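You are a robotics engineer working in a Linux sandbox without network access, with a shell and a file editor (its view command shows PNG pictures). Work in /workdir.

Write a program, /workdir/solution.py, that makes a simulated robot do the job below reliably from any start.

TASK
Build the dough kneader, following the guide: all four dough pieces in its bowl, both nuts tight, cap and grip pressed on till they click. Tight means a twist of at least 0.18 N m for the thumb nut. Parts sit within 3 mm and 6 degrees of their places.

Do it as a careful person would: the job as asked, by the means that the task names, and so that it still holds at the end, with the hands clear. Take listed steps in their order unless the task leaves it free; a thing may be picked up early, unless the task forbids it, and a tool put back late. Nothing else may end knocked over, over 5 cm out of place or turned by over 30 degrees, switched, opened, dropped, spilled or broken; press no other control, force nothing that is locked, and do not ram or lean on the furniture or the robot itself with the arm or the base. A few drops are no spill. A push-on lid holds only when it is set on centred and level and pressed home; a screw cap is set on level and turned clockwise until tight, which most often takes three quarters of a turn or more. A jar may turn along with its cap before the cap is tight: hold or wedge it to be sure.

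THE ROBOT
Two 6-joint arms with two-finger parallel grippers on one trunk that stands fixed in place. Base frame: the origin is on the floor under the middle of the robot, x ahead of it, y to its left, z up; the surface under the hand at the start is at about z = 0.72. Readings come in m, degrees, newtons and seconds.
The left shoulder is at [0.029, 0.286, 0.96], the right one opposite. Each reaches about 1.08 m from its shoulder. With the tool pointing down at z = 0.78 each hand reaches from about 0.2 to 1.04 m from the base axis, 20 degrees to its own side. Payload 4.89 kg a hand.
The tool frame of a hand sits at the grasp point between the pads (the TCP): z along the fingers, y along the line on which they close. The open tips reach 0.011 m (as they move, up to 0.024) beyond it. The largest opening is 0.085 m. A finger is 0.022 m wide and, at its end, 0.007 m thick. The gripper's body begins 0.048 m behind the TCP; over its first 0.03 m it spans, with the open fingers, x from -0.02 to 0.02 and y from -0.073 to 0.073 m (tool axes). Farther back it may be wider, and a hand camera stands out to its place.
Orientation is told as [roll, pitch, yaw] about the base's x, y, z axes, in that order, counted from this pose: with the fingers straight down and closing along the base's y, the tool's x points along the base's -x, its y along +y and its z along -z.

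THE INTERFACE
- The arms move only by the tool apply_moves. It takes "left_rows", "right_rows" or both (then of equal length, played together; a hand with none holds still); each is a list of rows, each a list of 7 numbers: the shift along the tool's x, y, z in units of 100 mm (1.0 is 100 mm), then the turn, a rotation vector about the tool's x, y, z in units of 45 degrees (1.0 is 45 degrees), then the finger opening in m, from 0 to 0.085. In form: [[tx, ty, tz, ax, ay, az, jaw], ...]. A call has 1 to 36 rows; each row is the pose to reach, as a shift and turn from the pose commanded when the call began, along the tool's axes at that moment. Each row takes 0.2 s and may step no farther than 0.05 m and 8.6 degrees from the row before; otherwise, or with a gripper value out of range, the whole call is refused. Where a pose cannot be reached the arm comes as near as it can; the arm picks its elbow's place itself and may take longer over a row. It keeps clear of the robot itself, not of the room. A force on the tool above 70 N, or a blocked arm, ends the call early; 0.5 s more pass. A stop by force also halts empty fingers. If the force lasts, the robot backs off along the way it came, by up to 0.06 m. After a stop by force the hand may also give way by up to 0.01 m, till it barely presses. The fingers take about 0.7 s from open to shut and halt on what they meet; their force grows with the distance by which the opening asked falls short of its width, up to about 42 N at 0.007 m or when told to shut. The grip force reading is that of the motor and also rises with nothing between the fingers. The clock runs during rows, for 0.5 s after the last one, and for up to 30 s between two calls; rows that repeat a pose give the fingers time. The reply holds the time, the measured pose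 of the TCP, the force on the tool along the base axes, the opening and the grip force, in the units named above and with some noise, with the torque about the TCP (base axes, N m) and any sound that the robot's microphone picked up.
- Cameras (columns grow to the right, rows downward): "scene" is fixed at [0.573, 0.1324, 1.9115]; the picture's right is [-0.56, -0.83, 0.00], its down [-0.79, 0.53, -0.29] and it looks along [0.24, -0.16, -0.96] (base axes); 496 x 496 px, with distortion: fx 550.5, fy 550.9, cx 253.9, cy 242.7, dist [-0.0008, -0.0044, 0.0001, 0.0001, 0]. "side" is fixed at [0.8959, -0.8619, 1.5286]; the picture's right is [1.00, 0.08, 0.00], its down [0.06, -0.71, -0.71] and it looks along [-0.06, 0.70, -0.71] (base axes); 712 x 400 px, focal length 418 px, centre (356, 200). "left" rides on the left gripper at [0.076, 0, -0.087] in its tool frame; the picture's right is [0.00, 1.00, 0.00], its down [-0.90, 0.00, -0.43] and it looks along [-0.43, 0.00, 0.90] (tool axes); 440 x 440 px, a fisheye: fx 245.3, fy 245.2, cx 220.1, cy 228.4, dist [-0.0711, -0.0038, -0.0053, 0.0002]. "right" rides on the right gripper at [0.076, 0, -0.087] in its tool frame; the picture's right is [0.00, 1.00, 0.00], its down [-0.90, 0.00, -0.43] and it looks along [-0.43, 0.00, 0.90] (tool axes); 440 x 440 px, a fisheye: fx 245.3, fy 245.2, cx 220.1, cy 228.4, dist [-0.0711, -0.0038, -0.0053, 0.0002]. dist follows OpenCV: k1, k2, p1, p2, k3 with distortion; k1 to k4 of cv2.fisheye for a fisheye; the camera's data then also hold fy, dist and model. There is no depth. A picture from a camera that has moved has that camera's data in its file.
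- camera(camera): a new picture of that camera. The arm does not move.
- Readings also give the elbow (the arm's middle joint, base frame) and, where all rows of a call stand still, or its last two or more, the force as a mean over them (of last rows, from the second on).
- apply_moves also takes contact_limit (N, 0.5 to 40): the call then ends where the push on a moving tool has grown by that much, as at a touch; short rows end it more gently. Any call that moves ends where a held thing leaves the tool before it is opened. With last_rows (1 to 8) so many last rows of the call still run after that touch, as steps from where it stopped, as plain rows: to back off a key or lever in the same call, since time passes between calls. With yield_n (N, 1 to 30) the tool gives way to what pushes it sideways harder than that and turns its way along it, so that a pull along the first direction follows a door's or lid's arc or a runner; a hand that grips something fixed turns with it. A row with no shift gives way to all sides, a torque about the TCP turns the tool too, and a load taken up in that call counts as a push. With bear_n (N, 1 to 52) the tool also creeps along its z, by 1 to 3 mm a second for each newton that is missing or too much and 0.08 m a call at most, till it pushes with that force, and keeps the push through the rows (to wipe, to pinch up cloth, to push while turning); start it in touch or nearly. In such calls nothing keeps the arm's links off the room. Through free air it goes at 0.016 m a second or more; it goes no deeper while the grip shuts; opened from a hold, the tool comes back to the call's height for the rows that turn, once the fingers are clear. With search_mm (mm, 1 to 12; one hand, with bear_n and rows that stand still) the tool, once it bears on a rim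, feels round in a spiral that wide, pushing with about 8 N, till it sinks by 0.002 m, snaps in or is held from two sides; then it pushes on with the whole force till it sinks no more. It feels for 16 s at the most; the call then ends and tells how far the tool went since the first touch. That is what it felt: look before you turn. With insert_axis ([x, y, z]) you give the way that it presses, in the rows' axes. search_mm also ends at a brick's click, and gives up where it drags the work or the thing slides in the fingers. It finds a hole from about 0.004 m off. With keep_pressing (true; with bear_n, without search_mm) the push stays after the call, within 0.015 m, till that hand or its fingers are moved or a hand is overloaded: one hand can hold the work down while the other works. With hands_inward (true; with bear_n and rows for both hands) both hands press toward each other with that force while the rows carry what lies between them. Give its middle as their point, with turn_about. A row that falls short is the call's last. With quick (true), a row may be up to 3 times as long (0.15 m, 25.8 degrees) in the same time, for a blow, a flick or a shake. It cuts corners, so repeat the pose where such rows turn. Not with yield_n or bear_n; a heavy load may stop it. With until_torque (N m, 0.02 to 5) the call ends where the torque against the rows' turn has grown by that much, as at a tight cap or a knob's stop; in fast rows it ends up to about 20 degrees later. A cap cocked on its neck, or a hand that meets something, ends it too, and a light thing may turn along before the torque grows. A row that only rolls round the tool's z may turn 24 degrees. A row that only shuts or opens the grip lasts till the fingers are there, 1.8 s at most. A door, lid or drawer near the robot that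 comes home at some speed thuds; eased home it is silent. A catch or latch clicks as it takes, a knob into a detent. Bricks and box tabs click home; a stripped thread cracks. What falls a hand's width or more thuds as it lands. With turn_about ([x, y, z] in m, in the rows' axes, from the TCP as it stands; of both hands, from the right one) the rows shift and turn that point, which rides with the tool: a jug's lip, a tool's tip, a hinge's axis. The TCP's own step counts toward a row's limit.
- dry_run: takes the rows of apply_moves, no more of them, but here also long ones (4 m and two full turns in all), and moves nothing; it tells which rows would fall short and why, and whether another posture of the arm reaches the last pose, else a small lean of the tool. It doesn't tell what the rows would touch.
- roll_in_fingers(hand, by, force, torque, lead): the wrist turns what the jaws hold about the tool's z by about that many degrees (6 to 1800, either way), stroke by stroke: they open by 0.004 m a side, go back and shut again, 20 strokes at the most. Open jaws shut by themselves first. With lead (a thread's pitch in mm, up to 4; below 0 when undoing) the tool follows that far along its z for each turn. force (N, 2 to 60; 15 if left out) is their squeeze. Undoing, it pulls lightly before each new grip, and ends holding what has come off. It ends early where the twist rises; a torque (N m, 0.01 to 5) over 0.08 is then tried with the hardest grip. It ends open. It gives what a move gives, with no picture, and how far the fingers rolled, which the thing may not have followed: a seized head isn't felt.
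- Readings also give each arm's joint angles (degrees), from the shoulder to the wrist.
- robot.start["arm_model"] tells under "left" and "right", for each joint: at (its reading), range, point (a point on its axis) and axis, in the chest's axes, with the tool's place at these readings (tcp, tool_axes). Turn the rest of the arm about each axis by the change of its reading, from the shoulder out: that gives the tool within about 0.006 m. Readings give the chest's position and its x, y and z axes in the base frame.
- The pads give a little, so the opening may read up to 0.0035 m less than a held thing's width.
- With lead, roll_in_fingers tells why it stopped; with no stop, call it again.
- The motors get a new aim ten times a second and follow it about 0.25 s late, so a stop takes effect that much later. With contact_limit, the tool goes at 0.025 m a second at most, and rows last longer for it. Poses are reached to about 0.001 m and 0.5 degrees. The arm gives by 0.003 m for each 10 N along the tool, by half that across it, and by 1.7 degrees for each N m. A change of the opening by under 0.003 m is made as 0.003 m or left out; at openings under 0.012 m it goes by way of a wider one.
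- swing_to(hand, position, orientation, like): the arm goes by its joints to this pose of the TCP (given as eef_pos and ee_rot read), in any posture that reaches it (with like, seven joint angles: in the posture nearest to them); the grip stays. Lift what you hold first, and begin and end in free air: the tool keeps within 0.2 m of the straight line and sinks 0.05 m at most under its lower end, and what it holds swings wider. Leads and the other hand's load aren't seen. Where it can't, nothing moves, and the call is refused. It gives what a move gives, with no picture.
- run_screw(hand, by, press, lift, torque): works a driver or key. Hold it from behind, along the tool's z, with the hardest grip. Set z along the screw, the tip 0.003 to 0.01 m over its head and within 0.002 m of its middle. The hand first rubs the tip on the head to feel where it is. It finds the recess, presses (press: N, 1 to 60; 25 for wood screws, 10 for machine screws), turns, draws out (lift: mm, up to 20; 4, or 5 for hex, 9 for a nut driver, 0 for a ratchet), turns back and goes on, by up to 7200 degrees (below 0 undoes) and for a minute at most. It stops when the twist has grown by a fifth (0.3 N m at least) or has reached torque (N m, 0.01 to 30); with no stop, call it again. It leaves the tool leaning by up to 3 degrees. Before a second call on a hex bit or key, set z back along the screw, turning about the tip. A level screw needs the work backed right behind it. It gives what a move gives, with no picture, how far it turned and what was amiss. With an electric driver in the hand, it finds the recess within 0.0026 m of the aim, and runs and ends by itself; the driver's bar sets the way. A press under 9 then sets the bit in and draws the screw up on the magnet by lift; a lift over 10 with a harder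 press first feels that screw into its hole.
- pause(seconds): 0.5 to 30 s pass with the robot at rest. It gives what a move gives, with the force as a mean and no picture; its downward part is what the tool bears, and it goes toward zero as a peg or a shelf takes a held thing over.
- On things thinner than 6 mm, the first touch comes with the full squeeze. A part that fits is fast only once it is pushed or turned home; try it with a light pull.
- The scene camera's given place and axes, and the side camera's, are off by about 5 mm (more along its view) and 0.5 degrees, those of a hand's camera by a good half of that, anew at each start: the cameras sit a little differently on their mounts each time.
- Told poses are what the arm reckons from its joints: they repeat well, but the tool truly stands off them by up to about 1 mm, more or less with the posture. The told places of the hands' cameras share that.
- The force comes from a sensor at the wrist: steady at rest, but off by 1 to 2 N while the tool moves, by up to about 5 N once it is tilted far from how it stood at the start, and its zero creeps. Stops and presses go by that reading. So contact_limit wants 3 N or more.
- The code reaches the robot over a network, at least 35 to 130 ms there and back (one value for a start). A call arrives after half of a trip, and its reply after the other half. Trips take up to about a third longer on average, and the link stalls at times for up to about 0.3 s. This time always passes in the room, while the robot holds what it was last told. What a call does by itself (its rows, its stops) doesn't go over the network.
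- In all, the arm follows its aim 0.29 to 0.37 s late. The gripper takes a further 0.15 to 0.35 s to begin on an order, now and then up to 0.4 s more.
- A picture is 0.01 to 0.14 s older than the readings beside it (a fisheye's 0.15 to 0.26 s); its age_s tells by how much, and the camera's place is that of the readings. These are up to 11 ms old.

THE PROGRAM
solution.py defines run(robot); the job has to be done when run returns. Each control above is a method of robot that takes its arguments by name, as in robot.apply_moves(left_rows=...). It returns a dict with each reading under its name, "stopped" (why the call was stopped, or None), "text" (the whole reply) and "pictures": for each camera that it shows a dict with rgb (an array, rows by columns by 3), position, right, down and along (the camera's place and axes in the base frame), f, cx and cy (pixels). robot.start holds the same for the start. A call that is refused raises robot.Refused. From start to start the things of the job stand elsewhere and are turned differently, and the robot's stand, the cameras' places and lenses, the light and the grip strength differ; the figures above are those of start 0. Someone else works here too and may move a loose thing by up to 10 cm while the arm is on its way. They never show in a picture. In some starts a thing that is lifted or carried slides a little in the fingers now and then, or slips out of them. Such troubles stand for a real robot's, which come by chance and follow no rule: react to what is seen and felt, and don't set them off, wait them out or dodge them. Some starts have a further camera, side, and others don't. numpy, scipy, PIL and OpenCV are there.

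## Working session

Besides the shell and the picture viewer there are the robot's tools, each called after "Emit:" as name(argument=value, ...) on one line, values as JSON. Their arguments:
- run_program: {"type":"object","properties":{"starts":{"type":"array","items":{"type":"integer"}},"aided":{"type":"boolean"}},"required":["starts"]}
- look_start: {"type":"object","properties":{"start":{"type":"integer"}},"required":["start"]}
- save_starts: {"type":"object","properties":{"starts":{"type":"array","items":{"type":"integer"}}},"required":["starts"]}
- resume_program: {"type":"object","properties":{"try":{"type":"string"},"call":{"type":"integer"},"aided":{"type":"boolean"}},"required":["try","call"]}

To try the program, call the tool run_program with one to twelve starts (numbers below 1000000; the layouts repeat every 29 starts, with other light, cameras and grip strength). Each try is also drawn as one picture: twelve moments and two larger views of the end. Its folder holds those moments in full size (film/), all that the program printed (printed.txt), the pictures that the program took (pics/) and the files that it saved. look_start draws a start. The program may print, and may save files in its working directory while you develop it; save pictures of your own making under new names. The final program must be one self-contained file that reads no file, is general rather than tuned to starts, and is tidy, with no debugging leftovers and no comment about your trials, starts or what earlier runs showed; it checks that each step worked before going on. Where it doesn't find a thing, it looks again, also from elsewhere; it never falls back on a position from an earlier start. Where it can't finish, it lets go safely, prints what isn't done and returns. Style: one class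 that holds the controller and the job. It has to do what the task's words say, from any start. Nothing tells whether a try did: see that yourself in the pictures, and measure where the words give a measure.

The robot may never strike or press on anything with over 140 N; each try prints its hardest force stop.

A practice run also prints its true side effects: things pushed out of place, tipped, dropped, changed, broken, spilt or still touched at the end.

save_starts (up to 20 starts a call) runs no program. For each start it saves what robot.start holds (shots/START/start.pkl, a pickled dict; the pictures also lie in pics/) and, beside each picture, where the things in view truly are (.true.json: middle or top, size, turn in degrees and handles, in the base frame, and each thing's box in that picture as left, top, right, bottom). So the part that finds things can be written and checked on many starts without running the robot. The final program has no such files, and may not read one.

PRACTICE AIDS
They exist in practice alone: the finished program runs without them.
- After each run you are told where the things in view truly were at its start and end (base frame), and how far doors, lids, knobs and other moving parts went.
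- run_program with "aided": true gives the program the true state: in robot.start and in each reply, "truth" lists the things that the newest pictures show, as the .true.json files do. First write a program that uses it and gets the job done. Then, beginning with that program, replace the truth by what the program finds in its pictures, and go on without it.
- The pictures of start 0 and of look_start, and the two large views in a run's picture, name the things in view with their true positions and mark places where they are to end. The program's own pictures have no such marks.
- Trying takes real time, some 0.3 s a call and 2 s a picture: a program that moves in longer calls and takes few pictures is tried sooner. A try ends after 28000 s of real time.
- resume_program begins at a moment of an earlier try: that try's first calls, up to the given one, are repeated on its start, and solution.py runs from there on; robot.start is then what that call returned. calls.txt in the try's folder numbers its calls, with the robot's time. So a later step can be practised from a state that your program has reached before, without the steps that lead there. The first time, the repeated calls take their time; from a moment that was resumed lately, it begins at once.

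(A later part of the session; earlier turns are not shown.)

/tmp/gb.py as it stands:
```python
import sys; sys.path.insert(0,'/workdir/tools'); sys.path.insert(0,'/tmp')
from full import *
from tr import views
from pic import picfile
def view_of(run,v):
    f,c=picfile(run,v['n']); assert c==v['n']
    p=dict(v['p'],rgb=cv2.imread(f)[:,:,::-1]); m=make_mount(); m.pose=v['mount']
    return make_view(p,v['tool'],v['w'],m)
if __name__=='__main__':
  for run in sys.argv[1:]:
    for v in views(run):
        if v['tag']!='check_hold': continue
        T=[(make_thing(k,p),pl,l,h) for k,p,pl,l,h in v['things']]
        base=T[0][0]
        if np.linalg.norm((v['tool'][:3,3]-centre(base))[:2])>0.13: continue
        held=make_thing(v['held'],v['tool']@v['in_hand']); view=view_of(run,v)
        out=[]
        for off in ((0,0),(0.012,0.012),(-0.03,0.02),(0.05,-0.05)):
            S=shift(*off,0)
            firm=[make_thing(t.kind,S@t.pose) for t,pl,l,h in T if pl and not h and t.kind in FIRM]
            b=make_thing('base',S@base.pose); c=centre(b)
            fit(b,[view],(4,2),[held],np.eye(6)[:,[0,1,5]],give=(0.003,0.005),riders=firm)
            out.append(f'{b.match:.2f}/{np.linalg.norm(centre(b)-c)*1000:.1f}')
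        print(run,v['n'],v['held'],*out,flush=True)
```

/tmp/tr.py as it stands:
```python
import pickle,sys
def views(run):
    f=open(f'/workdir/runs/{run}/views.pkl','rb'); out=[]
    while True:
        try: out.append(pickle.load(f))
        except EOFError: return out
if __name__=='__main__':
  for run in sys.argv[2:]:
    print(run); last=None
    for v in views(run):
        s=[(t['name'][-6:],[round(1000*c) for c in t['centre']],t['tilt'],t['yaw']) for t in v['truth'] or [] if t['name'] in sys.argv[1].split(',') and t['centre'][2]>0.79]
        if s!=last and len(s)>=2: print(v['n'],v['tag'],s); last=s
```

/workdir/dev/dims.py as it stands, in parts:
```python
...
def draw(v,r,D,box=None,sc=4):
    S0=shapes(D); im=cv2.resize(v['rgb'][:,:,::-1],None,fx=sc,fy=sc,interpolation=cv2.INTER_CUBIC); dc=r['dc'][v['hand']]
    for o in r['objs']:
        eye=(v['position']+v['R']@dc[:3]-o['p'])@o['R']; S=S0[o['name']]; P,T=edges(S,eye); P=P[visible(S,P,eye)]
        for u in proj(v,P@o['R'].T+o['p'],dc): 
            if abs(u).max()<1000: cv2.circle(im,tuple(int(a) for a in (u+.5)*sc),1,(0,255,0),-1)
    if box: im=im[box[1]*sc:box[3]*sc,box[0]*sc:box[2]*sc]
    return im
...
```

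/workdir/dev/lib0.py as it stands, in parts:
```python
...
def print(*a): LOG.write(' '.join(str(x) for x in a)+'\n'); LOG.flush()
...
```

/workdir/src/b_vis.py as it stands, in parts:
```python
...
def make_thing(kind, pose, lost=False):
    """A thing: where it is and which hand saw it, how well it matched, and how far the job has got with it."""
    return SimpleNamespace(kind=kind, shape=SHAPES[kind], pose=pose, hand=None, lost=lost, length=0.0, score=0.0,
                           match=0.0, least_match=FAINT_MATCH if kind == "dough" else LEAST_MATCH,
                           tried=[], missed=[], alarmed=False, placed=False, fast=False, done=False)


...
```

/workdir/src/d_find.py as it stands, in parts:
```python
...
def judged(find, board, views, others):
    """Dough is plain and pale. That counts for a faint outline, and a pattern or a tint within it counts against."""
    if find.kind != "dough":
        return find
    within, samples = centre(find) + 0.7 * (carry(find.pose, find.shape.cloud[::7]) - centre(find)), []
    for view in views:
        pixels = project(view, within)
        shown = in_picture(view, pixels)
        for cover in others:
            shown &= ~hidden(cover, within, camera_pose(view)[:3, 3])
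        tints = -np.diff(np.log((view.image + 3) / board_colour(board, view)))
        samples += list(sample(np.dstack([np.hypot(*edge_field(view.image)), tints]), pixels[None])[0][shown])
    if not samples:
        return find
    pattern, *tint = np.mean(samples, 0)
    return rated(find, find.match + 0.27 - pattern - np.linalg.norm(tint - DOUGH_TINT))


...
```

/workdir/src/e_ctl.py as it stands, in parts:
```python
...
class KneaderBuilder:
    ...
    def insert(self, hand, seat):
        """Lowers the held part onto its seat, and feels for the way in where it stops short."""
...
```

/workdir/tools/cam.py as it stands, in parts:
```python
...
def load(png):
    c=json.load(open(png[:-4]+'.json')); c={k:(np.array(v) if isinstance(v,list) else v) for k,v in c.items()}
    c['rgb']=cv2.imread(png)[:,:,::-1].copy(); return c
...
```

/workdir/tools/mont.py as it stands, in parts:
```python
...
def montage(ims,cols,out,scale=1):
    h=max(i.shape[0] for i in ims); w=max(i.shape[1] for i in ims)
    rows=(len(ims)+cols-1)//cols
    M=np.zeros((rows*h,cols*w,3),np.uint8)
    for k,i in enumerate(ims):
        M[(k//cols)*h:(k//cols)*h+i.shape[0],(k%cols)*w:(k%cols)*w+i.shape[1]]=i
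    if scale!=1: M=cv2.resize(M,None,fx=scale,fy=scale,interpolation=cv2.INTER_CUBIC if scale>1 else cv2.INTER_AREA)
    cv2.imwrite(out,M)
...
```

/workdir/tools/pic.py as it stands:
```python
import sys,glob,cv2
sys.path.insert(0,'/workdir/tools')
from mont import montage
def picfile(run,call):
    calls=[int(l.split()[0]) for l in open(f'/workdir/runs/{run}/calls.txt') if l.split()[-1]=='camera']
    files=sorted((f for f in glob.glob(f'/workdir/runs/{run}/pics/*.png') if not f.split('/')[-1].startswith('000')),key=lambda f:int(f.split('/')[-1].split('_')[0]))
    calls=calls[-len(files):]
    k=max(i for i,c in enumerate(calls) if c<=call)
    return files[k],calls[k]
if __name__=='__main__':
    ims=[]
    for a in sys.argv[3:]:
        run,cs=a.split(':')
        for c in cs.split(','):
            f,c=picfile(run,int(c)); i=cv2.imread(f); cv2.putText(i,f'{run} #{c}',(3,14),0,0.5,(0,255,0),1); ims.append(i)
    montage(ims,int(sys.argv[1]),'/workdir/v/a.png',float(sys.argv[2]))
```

```bash
cd /workdir && OMP_NUM_THREADS=1 python - <<'EOF'
import sys; sys.path.insert(0,'/tmp')
from gb import *
E=pickle.load(open('/tmp/dd.pkl','rb')); ims=[]
for e in E:
    if e['d']>=0.008: continue
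    t=make_thing('dough',e['pose']); t.match=e['match']; t.length=100; known=[make_thing(*k) for k in e['known']]; board=make_thing('board',e['views'][0]['board'])
    ws=[view_of(e['run'],v) for v in e['views']]
    judged(t,board,ws,known)
    if t.match<e['match']-0.06:
        print(e['run'],e['n'],round(e['match'],2),round(t.match,2),e['ed'].mean(),e['rg'].mean(),e['gb'].mean())
        if len(ims)<6: ims+=[draw(w,[t],1) if False else w.image.clip(0,255).astype(np.uint8)[:,:,::-1].copy() for w in ws]
montage(ims,3,'/workdir/v/a.png',0.8)
EOF
```

```text
037_start183 378 0.58 0.49 0.3069486 0.10090932 0.08480439
039_start174 175 0.46 0.33 0.32969996 0.11257439 0.08928771
```

View /workdir/v/a.png

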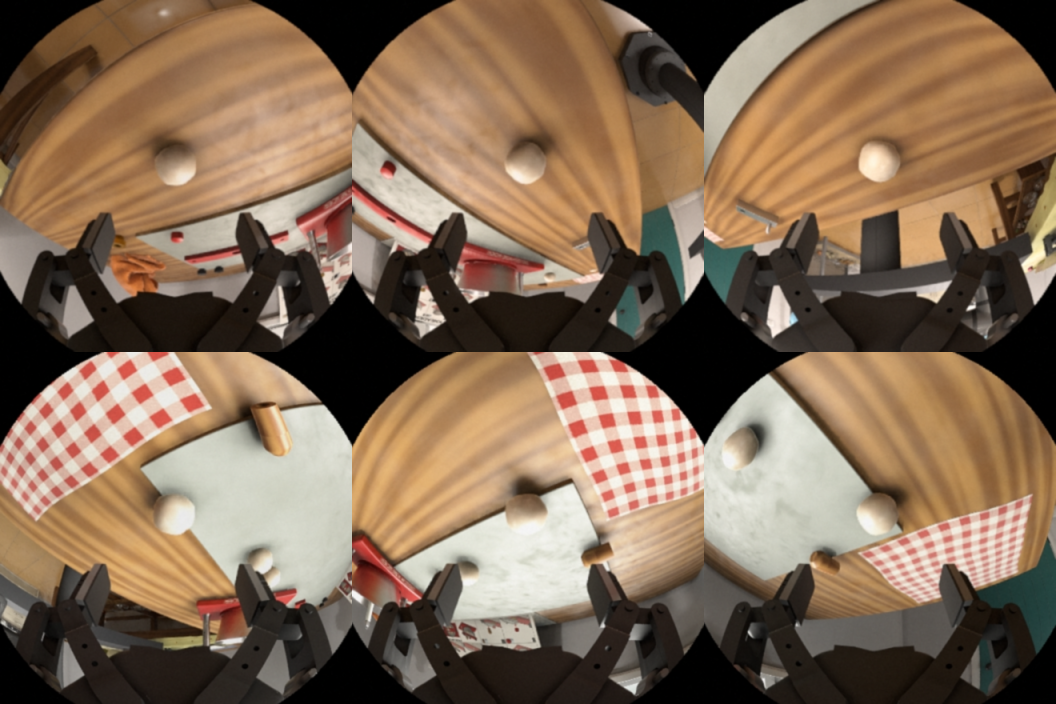

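```bash
cd /workdir && OMP_NUM_THREADS=1 python - <<'EOF'
import sys; sys.path.insert(0,'/tmp')
from gb import *
E=pickle.load(open('/tmp/dd.pkl','rb'))
def f(e): return np.hypot(e['rg']-0.07,e['gb']-0.05).mean()
def g(e): return np.hypot(e['rg']-np.median(e['rg']),e['gb']-np.median(e['gb'])).mean()
for fn in (f,g):
  for lab,sel in (('true',lambda e:e['d']<0.008),('false',lambda e:e['d']>=0.008)):
    S=[e for e in E if sel(e)]
    print(fn.__name__,lab,np.percentile([fn(e) for e in S],[0,5,25,50,75,95,100]).round(3))
for k,o in ((1,0.1),(1.5,0.1),(2,0.09)):
    print(k,o,'T',sorted(round(float(e['match']+k*(o-f(e))),2) for e in E if e['d']<0.008)[:8],'F',sorted(round(float(e['match']+k*(o-f(e))),2) for e in E if e['d']>=0.008)[-8:])
EOF
```

```text
f true [0.042 0.044 0.054 0.065 0.095 0.133 0.137]
f false [0.141 0.147 0.21  0.228 0.246 0.278 0.347]
g true [0.023 0.031 0.049 0.061 0.092 0.123 0.133]
g false [0.096 0.122 0.165 0.19  0.207 0.235 0.265]
1 0.1 T [0.26, 0.27, 0.34, 0.42, 0.42, 0.43, 0.44, 0.45] F [0.23, 0.23, 0.23, 0.24, 0.24, 0.24, 0.25, 0.25]
1.5 0.1 T [0.24, 0.25, 0.32, 0.42, 0.42, 0.43, 0.45, 0.45] F [0.17, 0.18, 0.18, 0.2, 0.2, 0.21, 0.22, 0.23]
2 0.09 T [0.21, 0.21, 0.29, 0.38, 0.4, 0.41, 0.42, 0.42] F [0.1, 0.1, 0.11, 0.15, 0.15, 0.16, 0.18, 0.18]
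```

```bash
cd /workdir && sed -i 's/find.match + 0.27 - pattern/find.match + 0.29 - pattern/' src/d_find.py && tools/build.sh final && cat src/a_geom.py src/d_plan.py
```

```text
2057 solution.py
"""Builds the dough kneader, following its guide.

The parts are found by fitting their outlines to pictures of the hand cameras. Grasps and paths are
planned against a height map of what was found, and each step is checked by touch and by sight.
Lengths are in metres and angles in degrees, except that shapes are written in millimetres.
"""
import contextlib
import functools
import itertools
from types import SimpleNamespace

import cv2
import numpy as np
from scipy.spatial import cKDTree
from scipy.spatial.transform import Rotation

MM = 0.001
X, Y, Z = np.eye(3)
HANDS = ("right", "left")
OTHER = {"right": "left", "left": "right"}
TABLE_HEIGHT = 0.72
BOARD_SIZE = np.array([0.33, 0.88, 0.009])


# ---------------------------------------------------------------- poses (4 x 4 matrices)

def frame(position=(0, 0, 0), axes=np.eye(3)):
    pose = np.eye(4)
    pose[:3, :3], pose[:3, 3] = axes, position
    return pose


def shift(x, y, z):
    return frame((x, y, z))


def turn(axis, degrees):
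    return frame(axes=cv2.Rodrigues(np.radians(degrees) * np.asarray(axis, float))[0])


def inverse(pose):
    return frame(-pose[:3, :3].T @ pose[:3, 3], pose[:3, :3].T)


def carry(pose, points):
    return points @ pose[:3, :3].T + pose[:3, 3]


def rotation_vector(pose):
    return Rotation.from_matrix(pose[:3, :3]).as_rotvec(degrees=True)


def unit(vectors):
    return vectors / (np.linalg.norm(vectors, axis=-1, keepdims=True) + 1e-12)


def dot(a, b):
    return np.sum(a * b, -1)


def angle_between(a, b):
    return np.degrees(np.arccos(np.clip(dot(unit(a), unit(b)), -1, 1)))


def heading(vector):
    return np.degrees(np.arctan2(vector[1], vector[0]))


def lean(pose):
    return angle_between(pose[:3, 2], Z)


def aligned(pose, axis):
    """The pose, turned the shortest way about its origin so that its z lies along the axis."""
    normal = np.cross(pose[:3, 2], axis)
    swing = turn(unit(normal), angle_between(pose[:3, 2], axis))
    return frame(pose[:3, 3], (swing @ pose)[:3, :3])


def flat(vector):
    return vector * [1, 1, 0]


def lattice(*ranges):
    return np.stack(np.meshgrid(*ranges, indexing="ij"), -1)


# ---------------------------------------------------------------- shapes

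def lathe(*levels, x=0, hole=False):
    """A round solid, from levels of (height, radius)."""
    rows = [(z, x, r, r) for z, r in levels]
    return SimpleNamespace(levels=np.array(rows) * MM, round=True, hole=hole)


def block(*levels, hole=False):
    """A square solid, from levels of (height, first x, last x, half width)."""
    rows = [(z, (a + b) / 2, abs(b - a) / 2, half) for z, a, b, half in levels]
    return SimpleNamespace(levels=np.array(rows) * MM, round=False, hole=hole)


def inside(solids, points):
    result = np.zeros(points.shape[:-1], bool)
    for solid in solids:
        heights = solid.levels[:, 0]
        margin = 0.05 * MM if solid.hole else -0.05 * MM
        within = (points[..., 2] > heights[0] - margin) & (points[..., 2] < heights[-1] + margin)
        x, y, z = points[within].T
        middle, half_x, half_y = (np.interp(z, heights, column) for column in solid.levels.T[1:])
        if solid.round:
            within[within] = np.hypot(x - middle, y) < half_x + margin
        else:
            within[within] = (abs(x - middle) < half_x + margin) & (abs(y) < half_y + margin)
        result = result & ~within if solid.hole else result | within
    return result


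def mesh_edges(solid, step):
    """The edges of a solid's mesh: their two ends and the normals of the two faces that meet."""
    z, middle, half_x, half_y = solid.levels.T[..., None]
    if solid.round:
        sides = int(np.clip(2 * np.pi * half_x.max() / step, 28, 120))
        angles = np.arange(sides) * 2 * np.pi / sides
        across, along = np.cos(angles), np.sin(angles)
    else:
        across, along = np.array([[1, -1, -1, 1], [1, 1, -1, -1]])
    corner = np.stack([middle + half_x * across, half_y * along, z + 0 * across], -1)
    following = np.roll(corner, -1, 1)
    side = following - corner
    faces = unit(np.cross(side[:-1] + side[1:], np.diff(corner, axis=0)))
    lid = np.broadcast_to(Z, faces[:1].shape)
    closed = np.concatenate([-lid, faces, lid])
    rings = np.stack([corner, following, closed[:-1], closed[1:]], -2)
    ribs = np.stack([corner[:-1], corner[1:], np.roll(faces, 1, 1), faces], -2)
    return np.concatenate([rings, ribs]).reshape(-1, 4, 3)


def shape(*solids, step=2 * MM, lumps=0):
    """Solids (a hole cuts those before it), with samples of their edges and of their surface.

    `lumps` is by how many pixels the real outline may stray from theirs.
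    """
    edges = np.concatenate([mesh_edges(solid, step) for solid in solids])
    lengths = np.linalg.norm(edges[:, 1] - edges[:, 0], axis=1)
    counts = np.ceil(lengths / step).astype(int)
    start, end, first, second = np.repeat(edges, counts, 0).transpose(1, 0, 2)
    part = np.concatenate([(np.arange(n) + 0.5) / n for n in counts])[:, None]
    points = start + part * (end - start)
    around = inside(solids, points[:, None] + 0.3 * MM * lattice(*[(-1, 1)] * 3).reshape(-1, 3))
    real = around.any(1) & ~around.all(1)
    low, high = points[real].min(0), points[real].max(0)
    grid = lattice(*(np.arange(a + step / 4, b, step) for a, b in zip(low, high)))
    full = np.pad(inside(solids, grid), 1)
    core = np.all([np.roll(full, way, axis) for way in (-1, 1) for axis in range(3)], 0)
    cloud = np.concatenate([points[real], grid[(full & ~core)[1:-1, 1:-1, 1:-1]]])
    return SimpleNamespace(
        solids=solids, points=points[real], spans=((end - start) / np.repeat(counts, counts)[:, None])[real],
        first=first[real], second=second[real], sharp=(dot(first, second) < 0.7)[real],
        lumps=lumps, cloud=cloud, centre=(low + high) / 2, radius=np.linalg.norm(high - low) / 2)


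def blade(side):
    return block((2.5, 12 * side, 52.6 * side, 2.5), (17.2, 12 * side, 55.3 * side, 2.5),
                 (39.7, 47.6 * side, 59.4 * side, 2.5))


POST_X, POST_RADIUS, CRANK_PIN_X = 106, 8.9, 61
SHAPES = {
    "board": shape(block((0, -165, 165, 440), (9, -165, 165, 440)), step=8 * MM),
    "base": shape(
        block((0, -100, 100, 55), (6, -100, 100, 55)), block((6, -123.8, 123.8, 79.4), (17.9, -123.3, 123.3, 78.9)),
        lathe((17.9, 69.5), (25.7, 68.8)), lathe((17.9, 64.7), (25.7, 68), hole=True),
        *[lathe((17.9, POST_RADIUS), (114, POST_RADIUS), (114, 3.2), (138, 3.2), x=x) for x in (-POST_X, POST_X)],
        step=3 * MM),
    "bowl": shape(
        lathe((0, 62), (80, 84.7)), lathe((3.5, 59.5), (80, 82), hole=True), lathe((3.5, 3), (19.5, 3)), step=3 * MM),
    "paddle": shape(
        lathe((0, 16), (18, 12.8), (18, 7.1), (113, 7.1)), blade(1), blade(-1),
        block((113, -4.4, 4.4, 4.4), (126, -4.4, 4.4, 4.4)), lathe((126, 2.1), (135.6, 2.1))),
    "dough": shape(
        lathe(*[(17 - 17 * np.cos(a), 20 * np.sin(a)) for a in np.radians(np.arange(10, 171, 16))]), lumps=3),
    "bar": shape(
        block((0, -122, 122, 20), (11.7, -122, 122, 20)), lathe((0, 11.7), (11.7, 11.7), hole=True),
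        *[lathe((0, 4.4), (11.7, 4.4), x=x, hole=True) for x in (-POST_X, POST_X)], step=3 * MM),
    "nut": shape(lathe((0, 8.9), (5, 8.9), (5, 13.9), (18, 13.9)), lathe((0, 3.8), (18, 3.8), hole=True)),
    "bush": shape(lathe((0, 10.5), (11, 10.5), (11, 17), (21, 17)), lathe((0, 8.2), (21, 7.3), hole=True)),
    "crank": shape(
        block((0, -14, 75, 13), (14.1, -14, 75, 13)), block((0, -4.7, 4.7, 4.7), (14.1, -4.7, 4.7, 4.7), hole=True),
        lathe((14.1, 3.4), (35.2, 3.4), x=CRANK_PIN_X)),
    "cap": shape(
        lathe((0, 11), (11.7, 11), (14.2, 6.5), (15, 1)), lathe((0, 3.8), (9, 2.5), hole=True), step=1.5 * MM),
    "grip": shape(lathe((0, 10.8), (36, 13.4), (43.2, 7.7)), lathe((0, 5.6), (22, 3.6), hole=True)),
}


# ---------------------------------------------------------------- the robot's build

UPPER_ARM, FOREARM, WRIST_OFFSET, WRIST_LINK, TOOL_LENGTH = 0.425, 0.392, 0.134, 0.1, 0.242
JOINT_LIMITS = np.array([[-160, -90, 9, -60, 15, -170], [160, 108, 155, 268, 165, 170]])
CAMERA_PLACE = np.array([0.076, 0, -0.087])
CAMERA_PITCH = 25.5
TOOL_DOWN = turn(Y, 180)


def arm_side(hand):
    """+1 for the right arm and -1 for the left, and where its first two joint axes cross."""
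    side = 1 if hand == "right" else -1
    return side, np.array([0.06, -0.42 * side, 0.96])


def arm_pose(hand, joints):
    """The tool's pose, and the elbow and the wrist's joints, at these joint angles."""
    side, shoulder = arm_side(hand)
    pan, lift, bend, wrist, swing, roll = np.radians(joints)
    out = np.array([np.cos(pan), side * np.sin(pan), 0])
    across = side * np.array([-out[1], out[0], 0])
    elbow = shoulder + UPPER_ARM * (np.sin(lift) * out + np.cos(lift) * Z)
    first = elbow + FOREARM * (np.sin(lift + bend) * out + np.cos(lift + bend) * Z)
    pitch = lift + bend - wrist
    link = np.cos(pitch) * out - np.sin(pitch) * Z
    second = first + WRIST_OFFSET * across
    third = second + WRIST_LINK * link
    z = np.cos(swing) * across - np.sin(swing) * (np.cos(pitch) * Z + np.sin(pitch) * out)
    x = -np.cos(roll) * link - side * np.sin(roll) * np.cross(z, link)
    tool = frame(third + TOOL_LENGTH * z, np.stack([x, np.cross(z, x), z], 1))
    return tool, np.array([elbow, first, second, third])


def arm_joints(hand, tools):
    """The joint angles for tool poses, elbow up. Out of reach they are not within the limits."""
    side, shoulder = arm_side(hand)
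    x, y, z, position = np.moveaxis(tools[..., :3, :], -1, 0)
    third = position - TOOL_LENGTH * z - shoulder
    radius = np.hypot(third[..., 0], third[..., 1])
    pan = np.arctan2(third[..., 1], third[..., 0]) - side * np.arcsin(WRIST_OFFSET / np.maximum(radius, 0.25))
    out = np.stack([np.cos(pan), np.sin(pan), 0 * pan], -1)
    pitch = np.arctan2(-dot(z, out), -z[..., 2])
    link = np.cos(pitch)[..., None] * out - np.sin(pitch)[..., None] * Z
    first = third - WRIST_LINK * link
    ahead, above = dot(first, out), first[..., 2]
    cosine = (ahead ** 2 + above ** 2 - UPPER_ARM ** 2 - FOREARM ** 2) / (2 * UPPER_ARM * FOREARM)
    bend = np.arccos(np.clip(cosine, -1, 1)) * (radius > 0.25)
    lift = np.arctan2(ahead, above) - np.arctan2(FOREARM * np.sin(bend), UPPER_ARM + FOREARM * cosine)
    swing = np.arccos(np.clip(side * np.cross(out, z)[..., 2], -1, 1))
    roll = side * np.arctan2(dot(link, y), -dot(link, x))
    return np.degrees(np.stack([side * pan, lift, bend, lift + bend - pitch, swing, roll], -1))


def within_limits(joints):
    return np.all((joints >= JOINT_LIMITS[0]) & (joints <= JOINT_LIMITS[1]), -1)


def reach_to(hand, points):
    return np.linalg.norm((points - arm_side(hand)[1])[..., :2], axis=-1)


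def nearer_hand(point):
    return min(HANDS, key=lambda hand: reach_to(hand, point))


def fingertip(opening):
    """How far the fingertips reach beyond the TCP."""
    return np.interp(opening, [0, 0.03, 0.05, 0.07, 0.085], [0.0241, 0.0237, 0.021, 0.0165, 0.0111])


def finger_pieces(opening):
    """The pad and the linkage of each finger, as convex pieces: corners in the tool's frame."""
    inner, tip = opening / 2 / MM, fingertip(opening) / MM
    knee_y, knee_z = np.interp(opening, [0, 0.085], [64, 73]), np.interp(opening, [0, 0.085], [-56, -84])
    outlines = [
        (11, [(inner, tip), (inner + 8, tip), (inner + 13, tip - 38), (inner, tip - 38)]),
        (19, [(inner + 6, tip - 33), (inner + 31, tip - 38), (knee_y, knee_z), (12, -80)])]
    return [np.array([(x, side * y, z) for x in (-half, half) for y, z in outline]) * MM
            for side in (-1, 1) for half, outline in outlines]


def body_pieces():
    """The gripper's body, the box on its back and its camera, like finger_pieces."""
    boxes = [(-20, 20, 38, -100, -46), (-38, 38, 38, -200, -100), (-56, -30, 19, -118, -78), (30, 102, 15, -122, -79)]
    return [np.array([(x, y, z) for x in (x0, x1) for y, z in ((-half, z0), (half, z0), (half, z1), (-half, z1))]) * MM
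            for x0, x1, half, z0, z1 in boxes]


def skin(piece, step):
    """Points on the faces of a six-sided piece."""
    corners = piece.reshape(2, 4, 3)[:, [0, 1, 3, 2]].reshape(2, 2, 2, 3)
    counts = [int(np.linalg.norm(np.diff(corners, axis=k), axis=-1).max() / step) + 2 for k in range(3)]
    parts = lattice(*(np.linspace(0, 1, n) for n in counts)).reshape(-1, 3)
    parts = parts[((parts == 0) | (parts == 1)).any(1)]
    weights = np.stack([1 - parts, parts], -1)
    return np.einsum("ni,nj,nk,ijkd->nd", *weights.transpose(1, 0, 2), corners)


# ---------------------------------------------------------------- grasps and paths

def pinch(width, low, high, step=15, line=np.eye(4)):
    """Where a part is pinched, in mm: the width between the pads, and the stretch of a line that they may touch.

    That line is the z of the frame `line`. The part offers the pinch again every `step` degrees round its own z.
    """
    return SimpleNamespace(width=width * MM, low=low * MM, high=high * MM, step=step, line=line)


def end_pinch(length, radius, x=0):
    return pinch(length, -radius, radius, 360, shift(x * MM, 0, length / 2 * MM) @ turn(X, 90))


# A part is fitted by its first pinch. The others serve to turn it over or to draw it out of a corner.
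PINCHES = {
    "bowl": [pinch(4, 54, 83, line=shift(0, 60.2 * MM, 0) @ turn(X, -16))],
    "paddle": [pinch(14, 85, 113), pinch(14, 45, 70)],
    "dough": [pinch(38, 6, 28)],
    "bar": [pinch(40, 0, 12, 180), end_pinch(11.7, 20)],
    "nut": [pinch(27.5, 5, 18), end_pinch(18, 8)],
    "bush": [pinch(33.5, 11, 21), pinch(21, 0, 11), end_pinch(21, 10)],
    "crank": [pinch(26, 0, 14, 180), pinch(26, 0, 14, 360, shift(30 * MM, 0, 0)), end_pinch(14.1, 13, 25),
              *(pinch(6.8, 16, 35, 360, shift(CRANK_PIN_X * MM, 0, 0) @ turn(Z, yaw)) for yaw in range(0, 360, 45))],
    "cap": [pinch(21.6, 0, 11.7)],
    "grip": [pinch(26, 24, 40), end_pinch(43, 7)],
}
PAD_HALF_WIDTH, FINGER_PLAY, LEAST_GAP = 11 * MM, 12 * MM, 0.8 * MM
MOST_TILT = 50
ARM_GAP = 0.03
FINGER_EDGE = np.array([PAD_HALF_WIDTH, 0, fingertip(0)])
RUNG = 0.02
YAWS = range(0, 360, 15)


@functools.cache
def grasps(kind):
    """All ways to pinch a part: tool poses in its frame, widths, slants against its axis, and how poorly they hold."""
    found = []
    for rank, zone in enumerate(PINCHES[kind]):
        tip, gripper = fingertip(zone.width), hand_points(zone.width + 4 * MM, zone.width + FINGER_PLAY)
        gripper = np.concatenate([gripper + 1.5 * MM * (Z + side * X) for side in (-1, 1)])
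        touched = np.arange(zone.low, zone.high, MM)[:, None] * Z
        heights = [zone.low - 6 * MM, zone.low - 3 * MM, *np.linspace(zone.low, zone.high, 5), zone.high + 3 * MM, zone.high + 6 * MM]
        for slant, height, depth in itertools.product(np.arange(-180, 180, 7.5), heights, (3, 6, 10, 14)):
            pose = shift(0, 0, height) @ turn(Y, slant) @ TOOL_DOWN @ shift(0, 0, depth * MM - tip)
            x, _, z = carry(inverse(pose), touched).T
            covered = np.clip(np.minimum(tip - z, PAD_HALF_WIDTH - abs(x)) / (3 * MM), 0, 1).sum()
            if covered > 3 and not inside(SHAPES[kind].solids, carry(zone.line @ pose, gripper)).any():
                cost = 12 / covered + 0.01 * depth + 3 * (rank > 0)
                found += [(turn(Z, yaw) @ zone.line @ pose, zone.width, 180 if rank else abs(slant), cost)
                          for yaw in range(0, 360, zone.step)]
    return tuple(np.array(column) for column in zip(*found))


@functools.cache
def working_room(width):
    """Points of the room that the gripper takes as it comes up to a part, pinches it and draws back."""
    points = hand_points(width, width + FINGER_PLAY)
    return np.concatenate([points, points[::2] - 0.015 * Z, points[1::2] - 0.03 * Z])


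def standoff(kind, grasp, width):
    """How far the tool draws back from a grasp till its fingers are clear of the part."""
    x, y, z = carry(inverse(grasp), SHAPES[kind].cloud).T
    between = (abs(x) < 0.02) & (abs(y) < width / 2 + 0.02)
    return fingertip(width) - z[between].min() + 0.008


def tip_height(tools, width):
    """The height of the fingertips' lowest corner, for each tool pose."""
    x, y, z, height = np.moveaxis(tools[..., 2, :], -1, 0)
    return height + z * fingertip(width) - abs(x) * PAD_HALF_WIDTH - abs(y) * ((width + FINGER_PLAY) / 2 + 8 * MM)


def awkwardness(hand, tools, rise=0.04, most_tilt=MOST_TILT):
    """A cost for each tool pose. It is infinite unless the arm can also draw back and rise from there."""
    tilt = angle_between(tools[..., :3, 2], -Z)
    cost, upright = np.full(tilt.shape, np.inf), tilt < most_tilt
    joints = arm_joints(hand, np.stack([tools[upright], tools[upright] @ shift(0, 0, -0.04), shift(0, 0, rise) @ tools[upright]]))
    stretch = np.maximum(25 - joints[..., 2].min(0), 0) / 12
    cost[upright] = np.where(
        within_limits(joints).all(0), (tilt[upright] / 25) ** 2 + (joints[0, :, 5] / 170) ** 2 + stretch, np.inf)
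    return cost


def stud_within_reach(hand, post, margin):
    """Whether an upright tool can work over the post that has its foot here, and farther out by the margin."""
    tool = frame(post + 0.18 * Z + margin * unit(flat(post - arm_side(hand)[1]))) @ TOOL_DOWN
    return bool(arm_joints(hand, tool)[2] > JOINT_LIMITS[0, 2])


def lift_needed(hand, tool, points, relief):
    return max(0, LEAST_GAP - arm_clearance(hand, arm_joints(hand, tool), points, relief, relief.near))


def choose_transfer(hand, part, relief, goals, goal_costs=0, most_slant=180, most_gap=0, rise=0.04, suits=None):
    """The best grasp of the part and the pose to let it go in, or None. That pose may hang a gap over its goal.

    `suits`, if given, tells by its index whether a goal may be taken.
    """
    poses, widths, slants, costs = grasps(part.kind)
    picks = part.pose @ poses
    costs = costs + awkwardness(hand, picks)
    for earlier in part.tried:
        change = inverse(earlier) @ picks
        costs += 3 * ((np.linalg.norm(change[:, :3, 3], axis=1) < 0.02) & (abs(change[:, 1, 1]) > 0.94) & (change[:, 2, 2] > 0.97))
    usable = np.isfinite(costs) & (slants <= most_slant) & (tip_height(picks, widths) > lowest(part) + LEAST_GAP)
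    poses, widths, picks, places = poses[usable], widths[usable], picks[usable], goals @ poses[usable, None]
    floors = np.array([lowest(make_thing(part.kind, goal)) for goal in goals])
    gaps = np.maximum(floors + LEAST_GAP - tip_height(places, widths[:, None]), 0)
    totals = costs[usable, None] + goal_costs + awkwardness(hand, places, rise)
    totals += np.where(gaps > most_gap, np.inf, gaps / (2 * MM))
    lifts = {}

    def lift(tool, width):
        key = np.rint(tool * 1e4).astype(int).tobytes(), width
        if key not in lifts:
            lifts[key] = lift_needed(hand, tool, working_room(width), relief) if len(lifts) < 6000 else np.inf
        return lifts[key]

    order = np.argsort(totals, None)[:np.isfinite(totals).sum()]
    for g, p in zip(*np.unravel_index(order, totals.shape)):
        if lift(picks[g], widths[g]) == 0 and lift(places[g, p], widths[g]) <= most_gap and (not suits or suits(p)):
            goal = shift(0, 0, lift(places[g, p], widths[g])) @ goals[p]
            return SimpleNamespace(grasp=poses[g], width=widths[g], goal=goal)
    return None


def free_spots(relief, part, giver, taker, count=3):
    """Level places with room round them, where one hand can put the part down for the other, or for itself."""
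    def room_from(cells):
        return cv2.distanceTransform((~cells).astype(np.uint8), cv2.DIST_L2, 5) * CELL

    local = np.dstack([map_points(), FLOOR])
    points = carry(relief.board.pose, local)
    level = room_from(widened(FLOOR, CELL) != -widened(-FLOOR, CELL)) > part.shape.radius + 0.02
    room = room_from(relief.exact > FLOOR + MM) - part.shape.radius
    usable = level & (room > 0.02) & (local[..., 0] > -0.3) & (local[..., 0] < 0.15) & (abs(local[..., 1]) < 0.42)
    usable &= (reach_to(taker, points) < np.minimum(reach_to(OTHER[taker], points) - 0.03, 0.84)) & (reach_to(taker, points) > 0.5)
    merit = np.minimum(room, 0.13) + 3 * FLOOR - 0.3 * np.maximum(reach_to(giver, points) - 0.72, 0)
    spots = []
    while usable.any() and len(spots) < count:
        spots.append(points[usable][merit[usable].argmax()])
        usable &= np.linalg.norm(points - spots[-1], axis=-1) > 0.08
    return spots


def lowered(part):
    """The part's pose as it is turned now, at rest on a floor at z = 0 with its middle over the origin."""
    return frame(-flat(centre(part)) - lowest(part) * Z) @ part.pose


def laid_out(spots, rest):
    return np.array([frame(spot) @ turn(Z, yaw) @ rest for spot in spots for yaw in YAWS])


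def ladder(hand, joints):
    """The joints that bring the tool higher, rung by rung, and as much nearer to the shoulder as that takes."""
    tool, rungs = arm_pose(hand, joints)[0], [joints]
    inward = unit(flat(arm_side(hand)[1] - tool[:3, 3]))
    for height in np.arange(1, 15) * RUNG:
        higher = arm_joints(hand, np.array([frame(height * Z + nearer * inward) @ tool for nearer in np.arange(0, 0.2, 0.004)]))
        higher[:, 5] = np.clip(higher[:, 5] + 360 * np.rint((joints[5] - higher[:, 5]) / 360), *JOINT_LIMITS[:, 5])
        rungs += list(higher[within_limits(higher)][:1])
    return rungs


def sweep(hand, start, goal):
    """Joint angles from the start to the goal, in steps that fit a row."""
    count = int(np.abs(goal - start).max() / 8) + 1
    while True:
        path = np.linspace(start, goal, count + 1)
        poses = [arm_pose(hand, joints)[0] for joints in path]
        steps = [inverse(a) @ b for a, b in zip(poses, poses[1:])]
        excess = max(max(np.linalg.norm(s[:3, 3]) / 0.045, np.linalg.norm(rotation_vector(s)) / 8) for s in steps)
        if excess <= 1:
            return list(path[1:])
        count = int(count * excess) + 1


def route(hand, start, end, points, relief):
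    """Tool poses that lead up, across, and as far down over the end as keeps a wide berth; None if there are none."""
    def clearance(joints):
        return arm_clearance(hand, joints, points, relief, relief.far)

    sides = []
    for joints in (start, end):
        rungs = ladder(hand, joints)
        free = next((k for k, rung in enumerate(rungs) if clearance(rung) > -MM), len(rungs) - 1)
        sides.append((rungs, free, carry(arm_pose(hand, rungs[free])[0], points)[:, 2].min()))
    (ups, _, _), (downs, last, _) = sides
    for level in min(side[2] for side in sides) + np.arange(20) * RUNG:
        up, over = (min(free + max(0, round((level - height) / RUNG)), len(rungs) - 1) for rungs, free, height in sides)
        if all(clearance(joints) > -2 * MM for joints in sweep(hand, ups[up], downs[over])):
            stops = ups[:up + 1] + [ups[up]] * (up > 0) + [downs[over]] * (over > last) + downs[last:over + 1][::-1]
            return [arm_pose(hand, joints)[0] for a, b in zip(stops, stops[1:]) for joints in sweep(hand, a, b)]
    return None


def viewpoints(hand, target, distance, points, relief, slants):
    """Free tool poses whose camera sees the target from this far, at these slants against the vertical."""
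    found, aim = [], CAMERA_PITCH - 6
    sight = carry(turn(Y, -aim), Z)
    for azimuth, slant in itertools.product(range(-180, 180, 15), slants):
        tool = frame(target) @ turn(Z, azimuth) @ turn(Y, aim - slant) @ TOOL_DOWN @ frame(-distance * sight - CAMERA_PLACE)
        joints = arm_joints(hand, tool)
        if within_limits(joints) and arm_clearance(hand, joints, points, relief, relief.far) > 0:
            found.append(SimpleNamespace(azimuth=azimuth, sight=tool[:3, :3] @ sight, tool=tool, joints=joints))
    return found


def press_aslant(hand, spot, relief):
    """Free tool poses whose shut fingertips bear with an edge on the spot, the handiest first."""
    tools = np.array([frame(spot) @ turn(Z, way) @ turn(Y, tilt) @ turn(Z, yaw) @ TOOL_DOWN @ frame(-edge)
                      for way in YAWS for tilt in (45, 55, 65, 75)
                      for yaw, edge in ((0, [-1, 0, 1] * FINGER_EDGE), (180, [1, 0, 1] * FINGER_EDGE))])
    costs = awkwardness(hand, tools, most_tilt=80)
    return [tools[k] for k in np.argsort(costs)[:np.isfinite(costs).sum()]
            if headroom(relief, relief.far, carry(tools[k], BODY_POINTS)) > 0
            and not lift_needed(hand, shift(0, 0, 6 * MM) @ tools[k], hand_points(0), relief)]


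def reach_past(hand, start, tools, other_arm, relief):
    """A way for the shut fingers to come down to one of these poses, clear of the other arm; None if there is none."""
    points, tree = hand_points(0), cKDTree(other_arm)

    def clear(poses):
        hulls = (arm_hull(hand, joints, points) for joints in arm_joints(hand, np.array(poses)))
        return all(np.isinf(tree.query(hull, distance_upper_bound=ARM_GAP)[0]).all() for hull in hulls)

    for tool in tools:
        over = shift(0, 0, 0.012) @ tool
        before = over @ shift(0, 0, -0.07)
        if within_limits(arm_joints(hand, before)) and clear([tool, over, before]):
            poses = route(hand, start, arm_joints(hand, before), points, relief)
            if poses and clear(poses):
                return SimpleNamespace(poses=poses, before=before, over=over, touch=tool)
    return None
```

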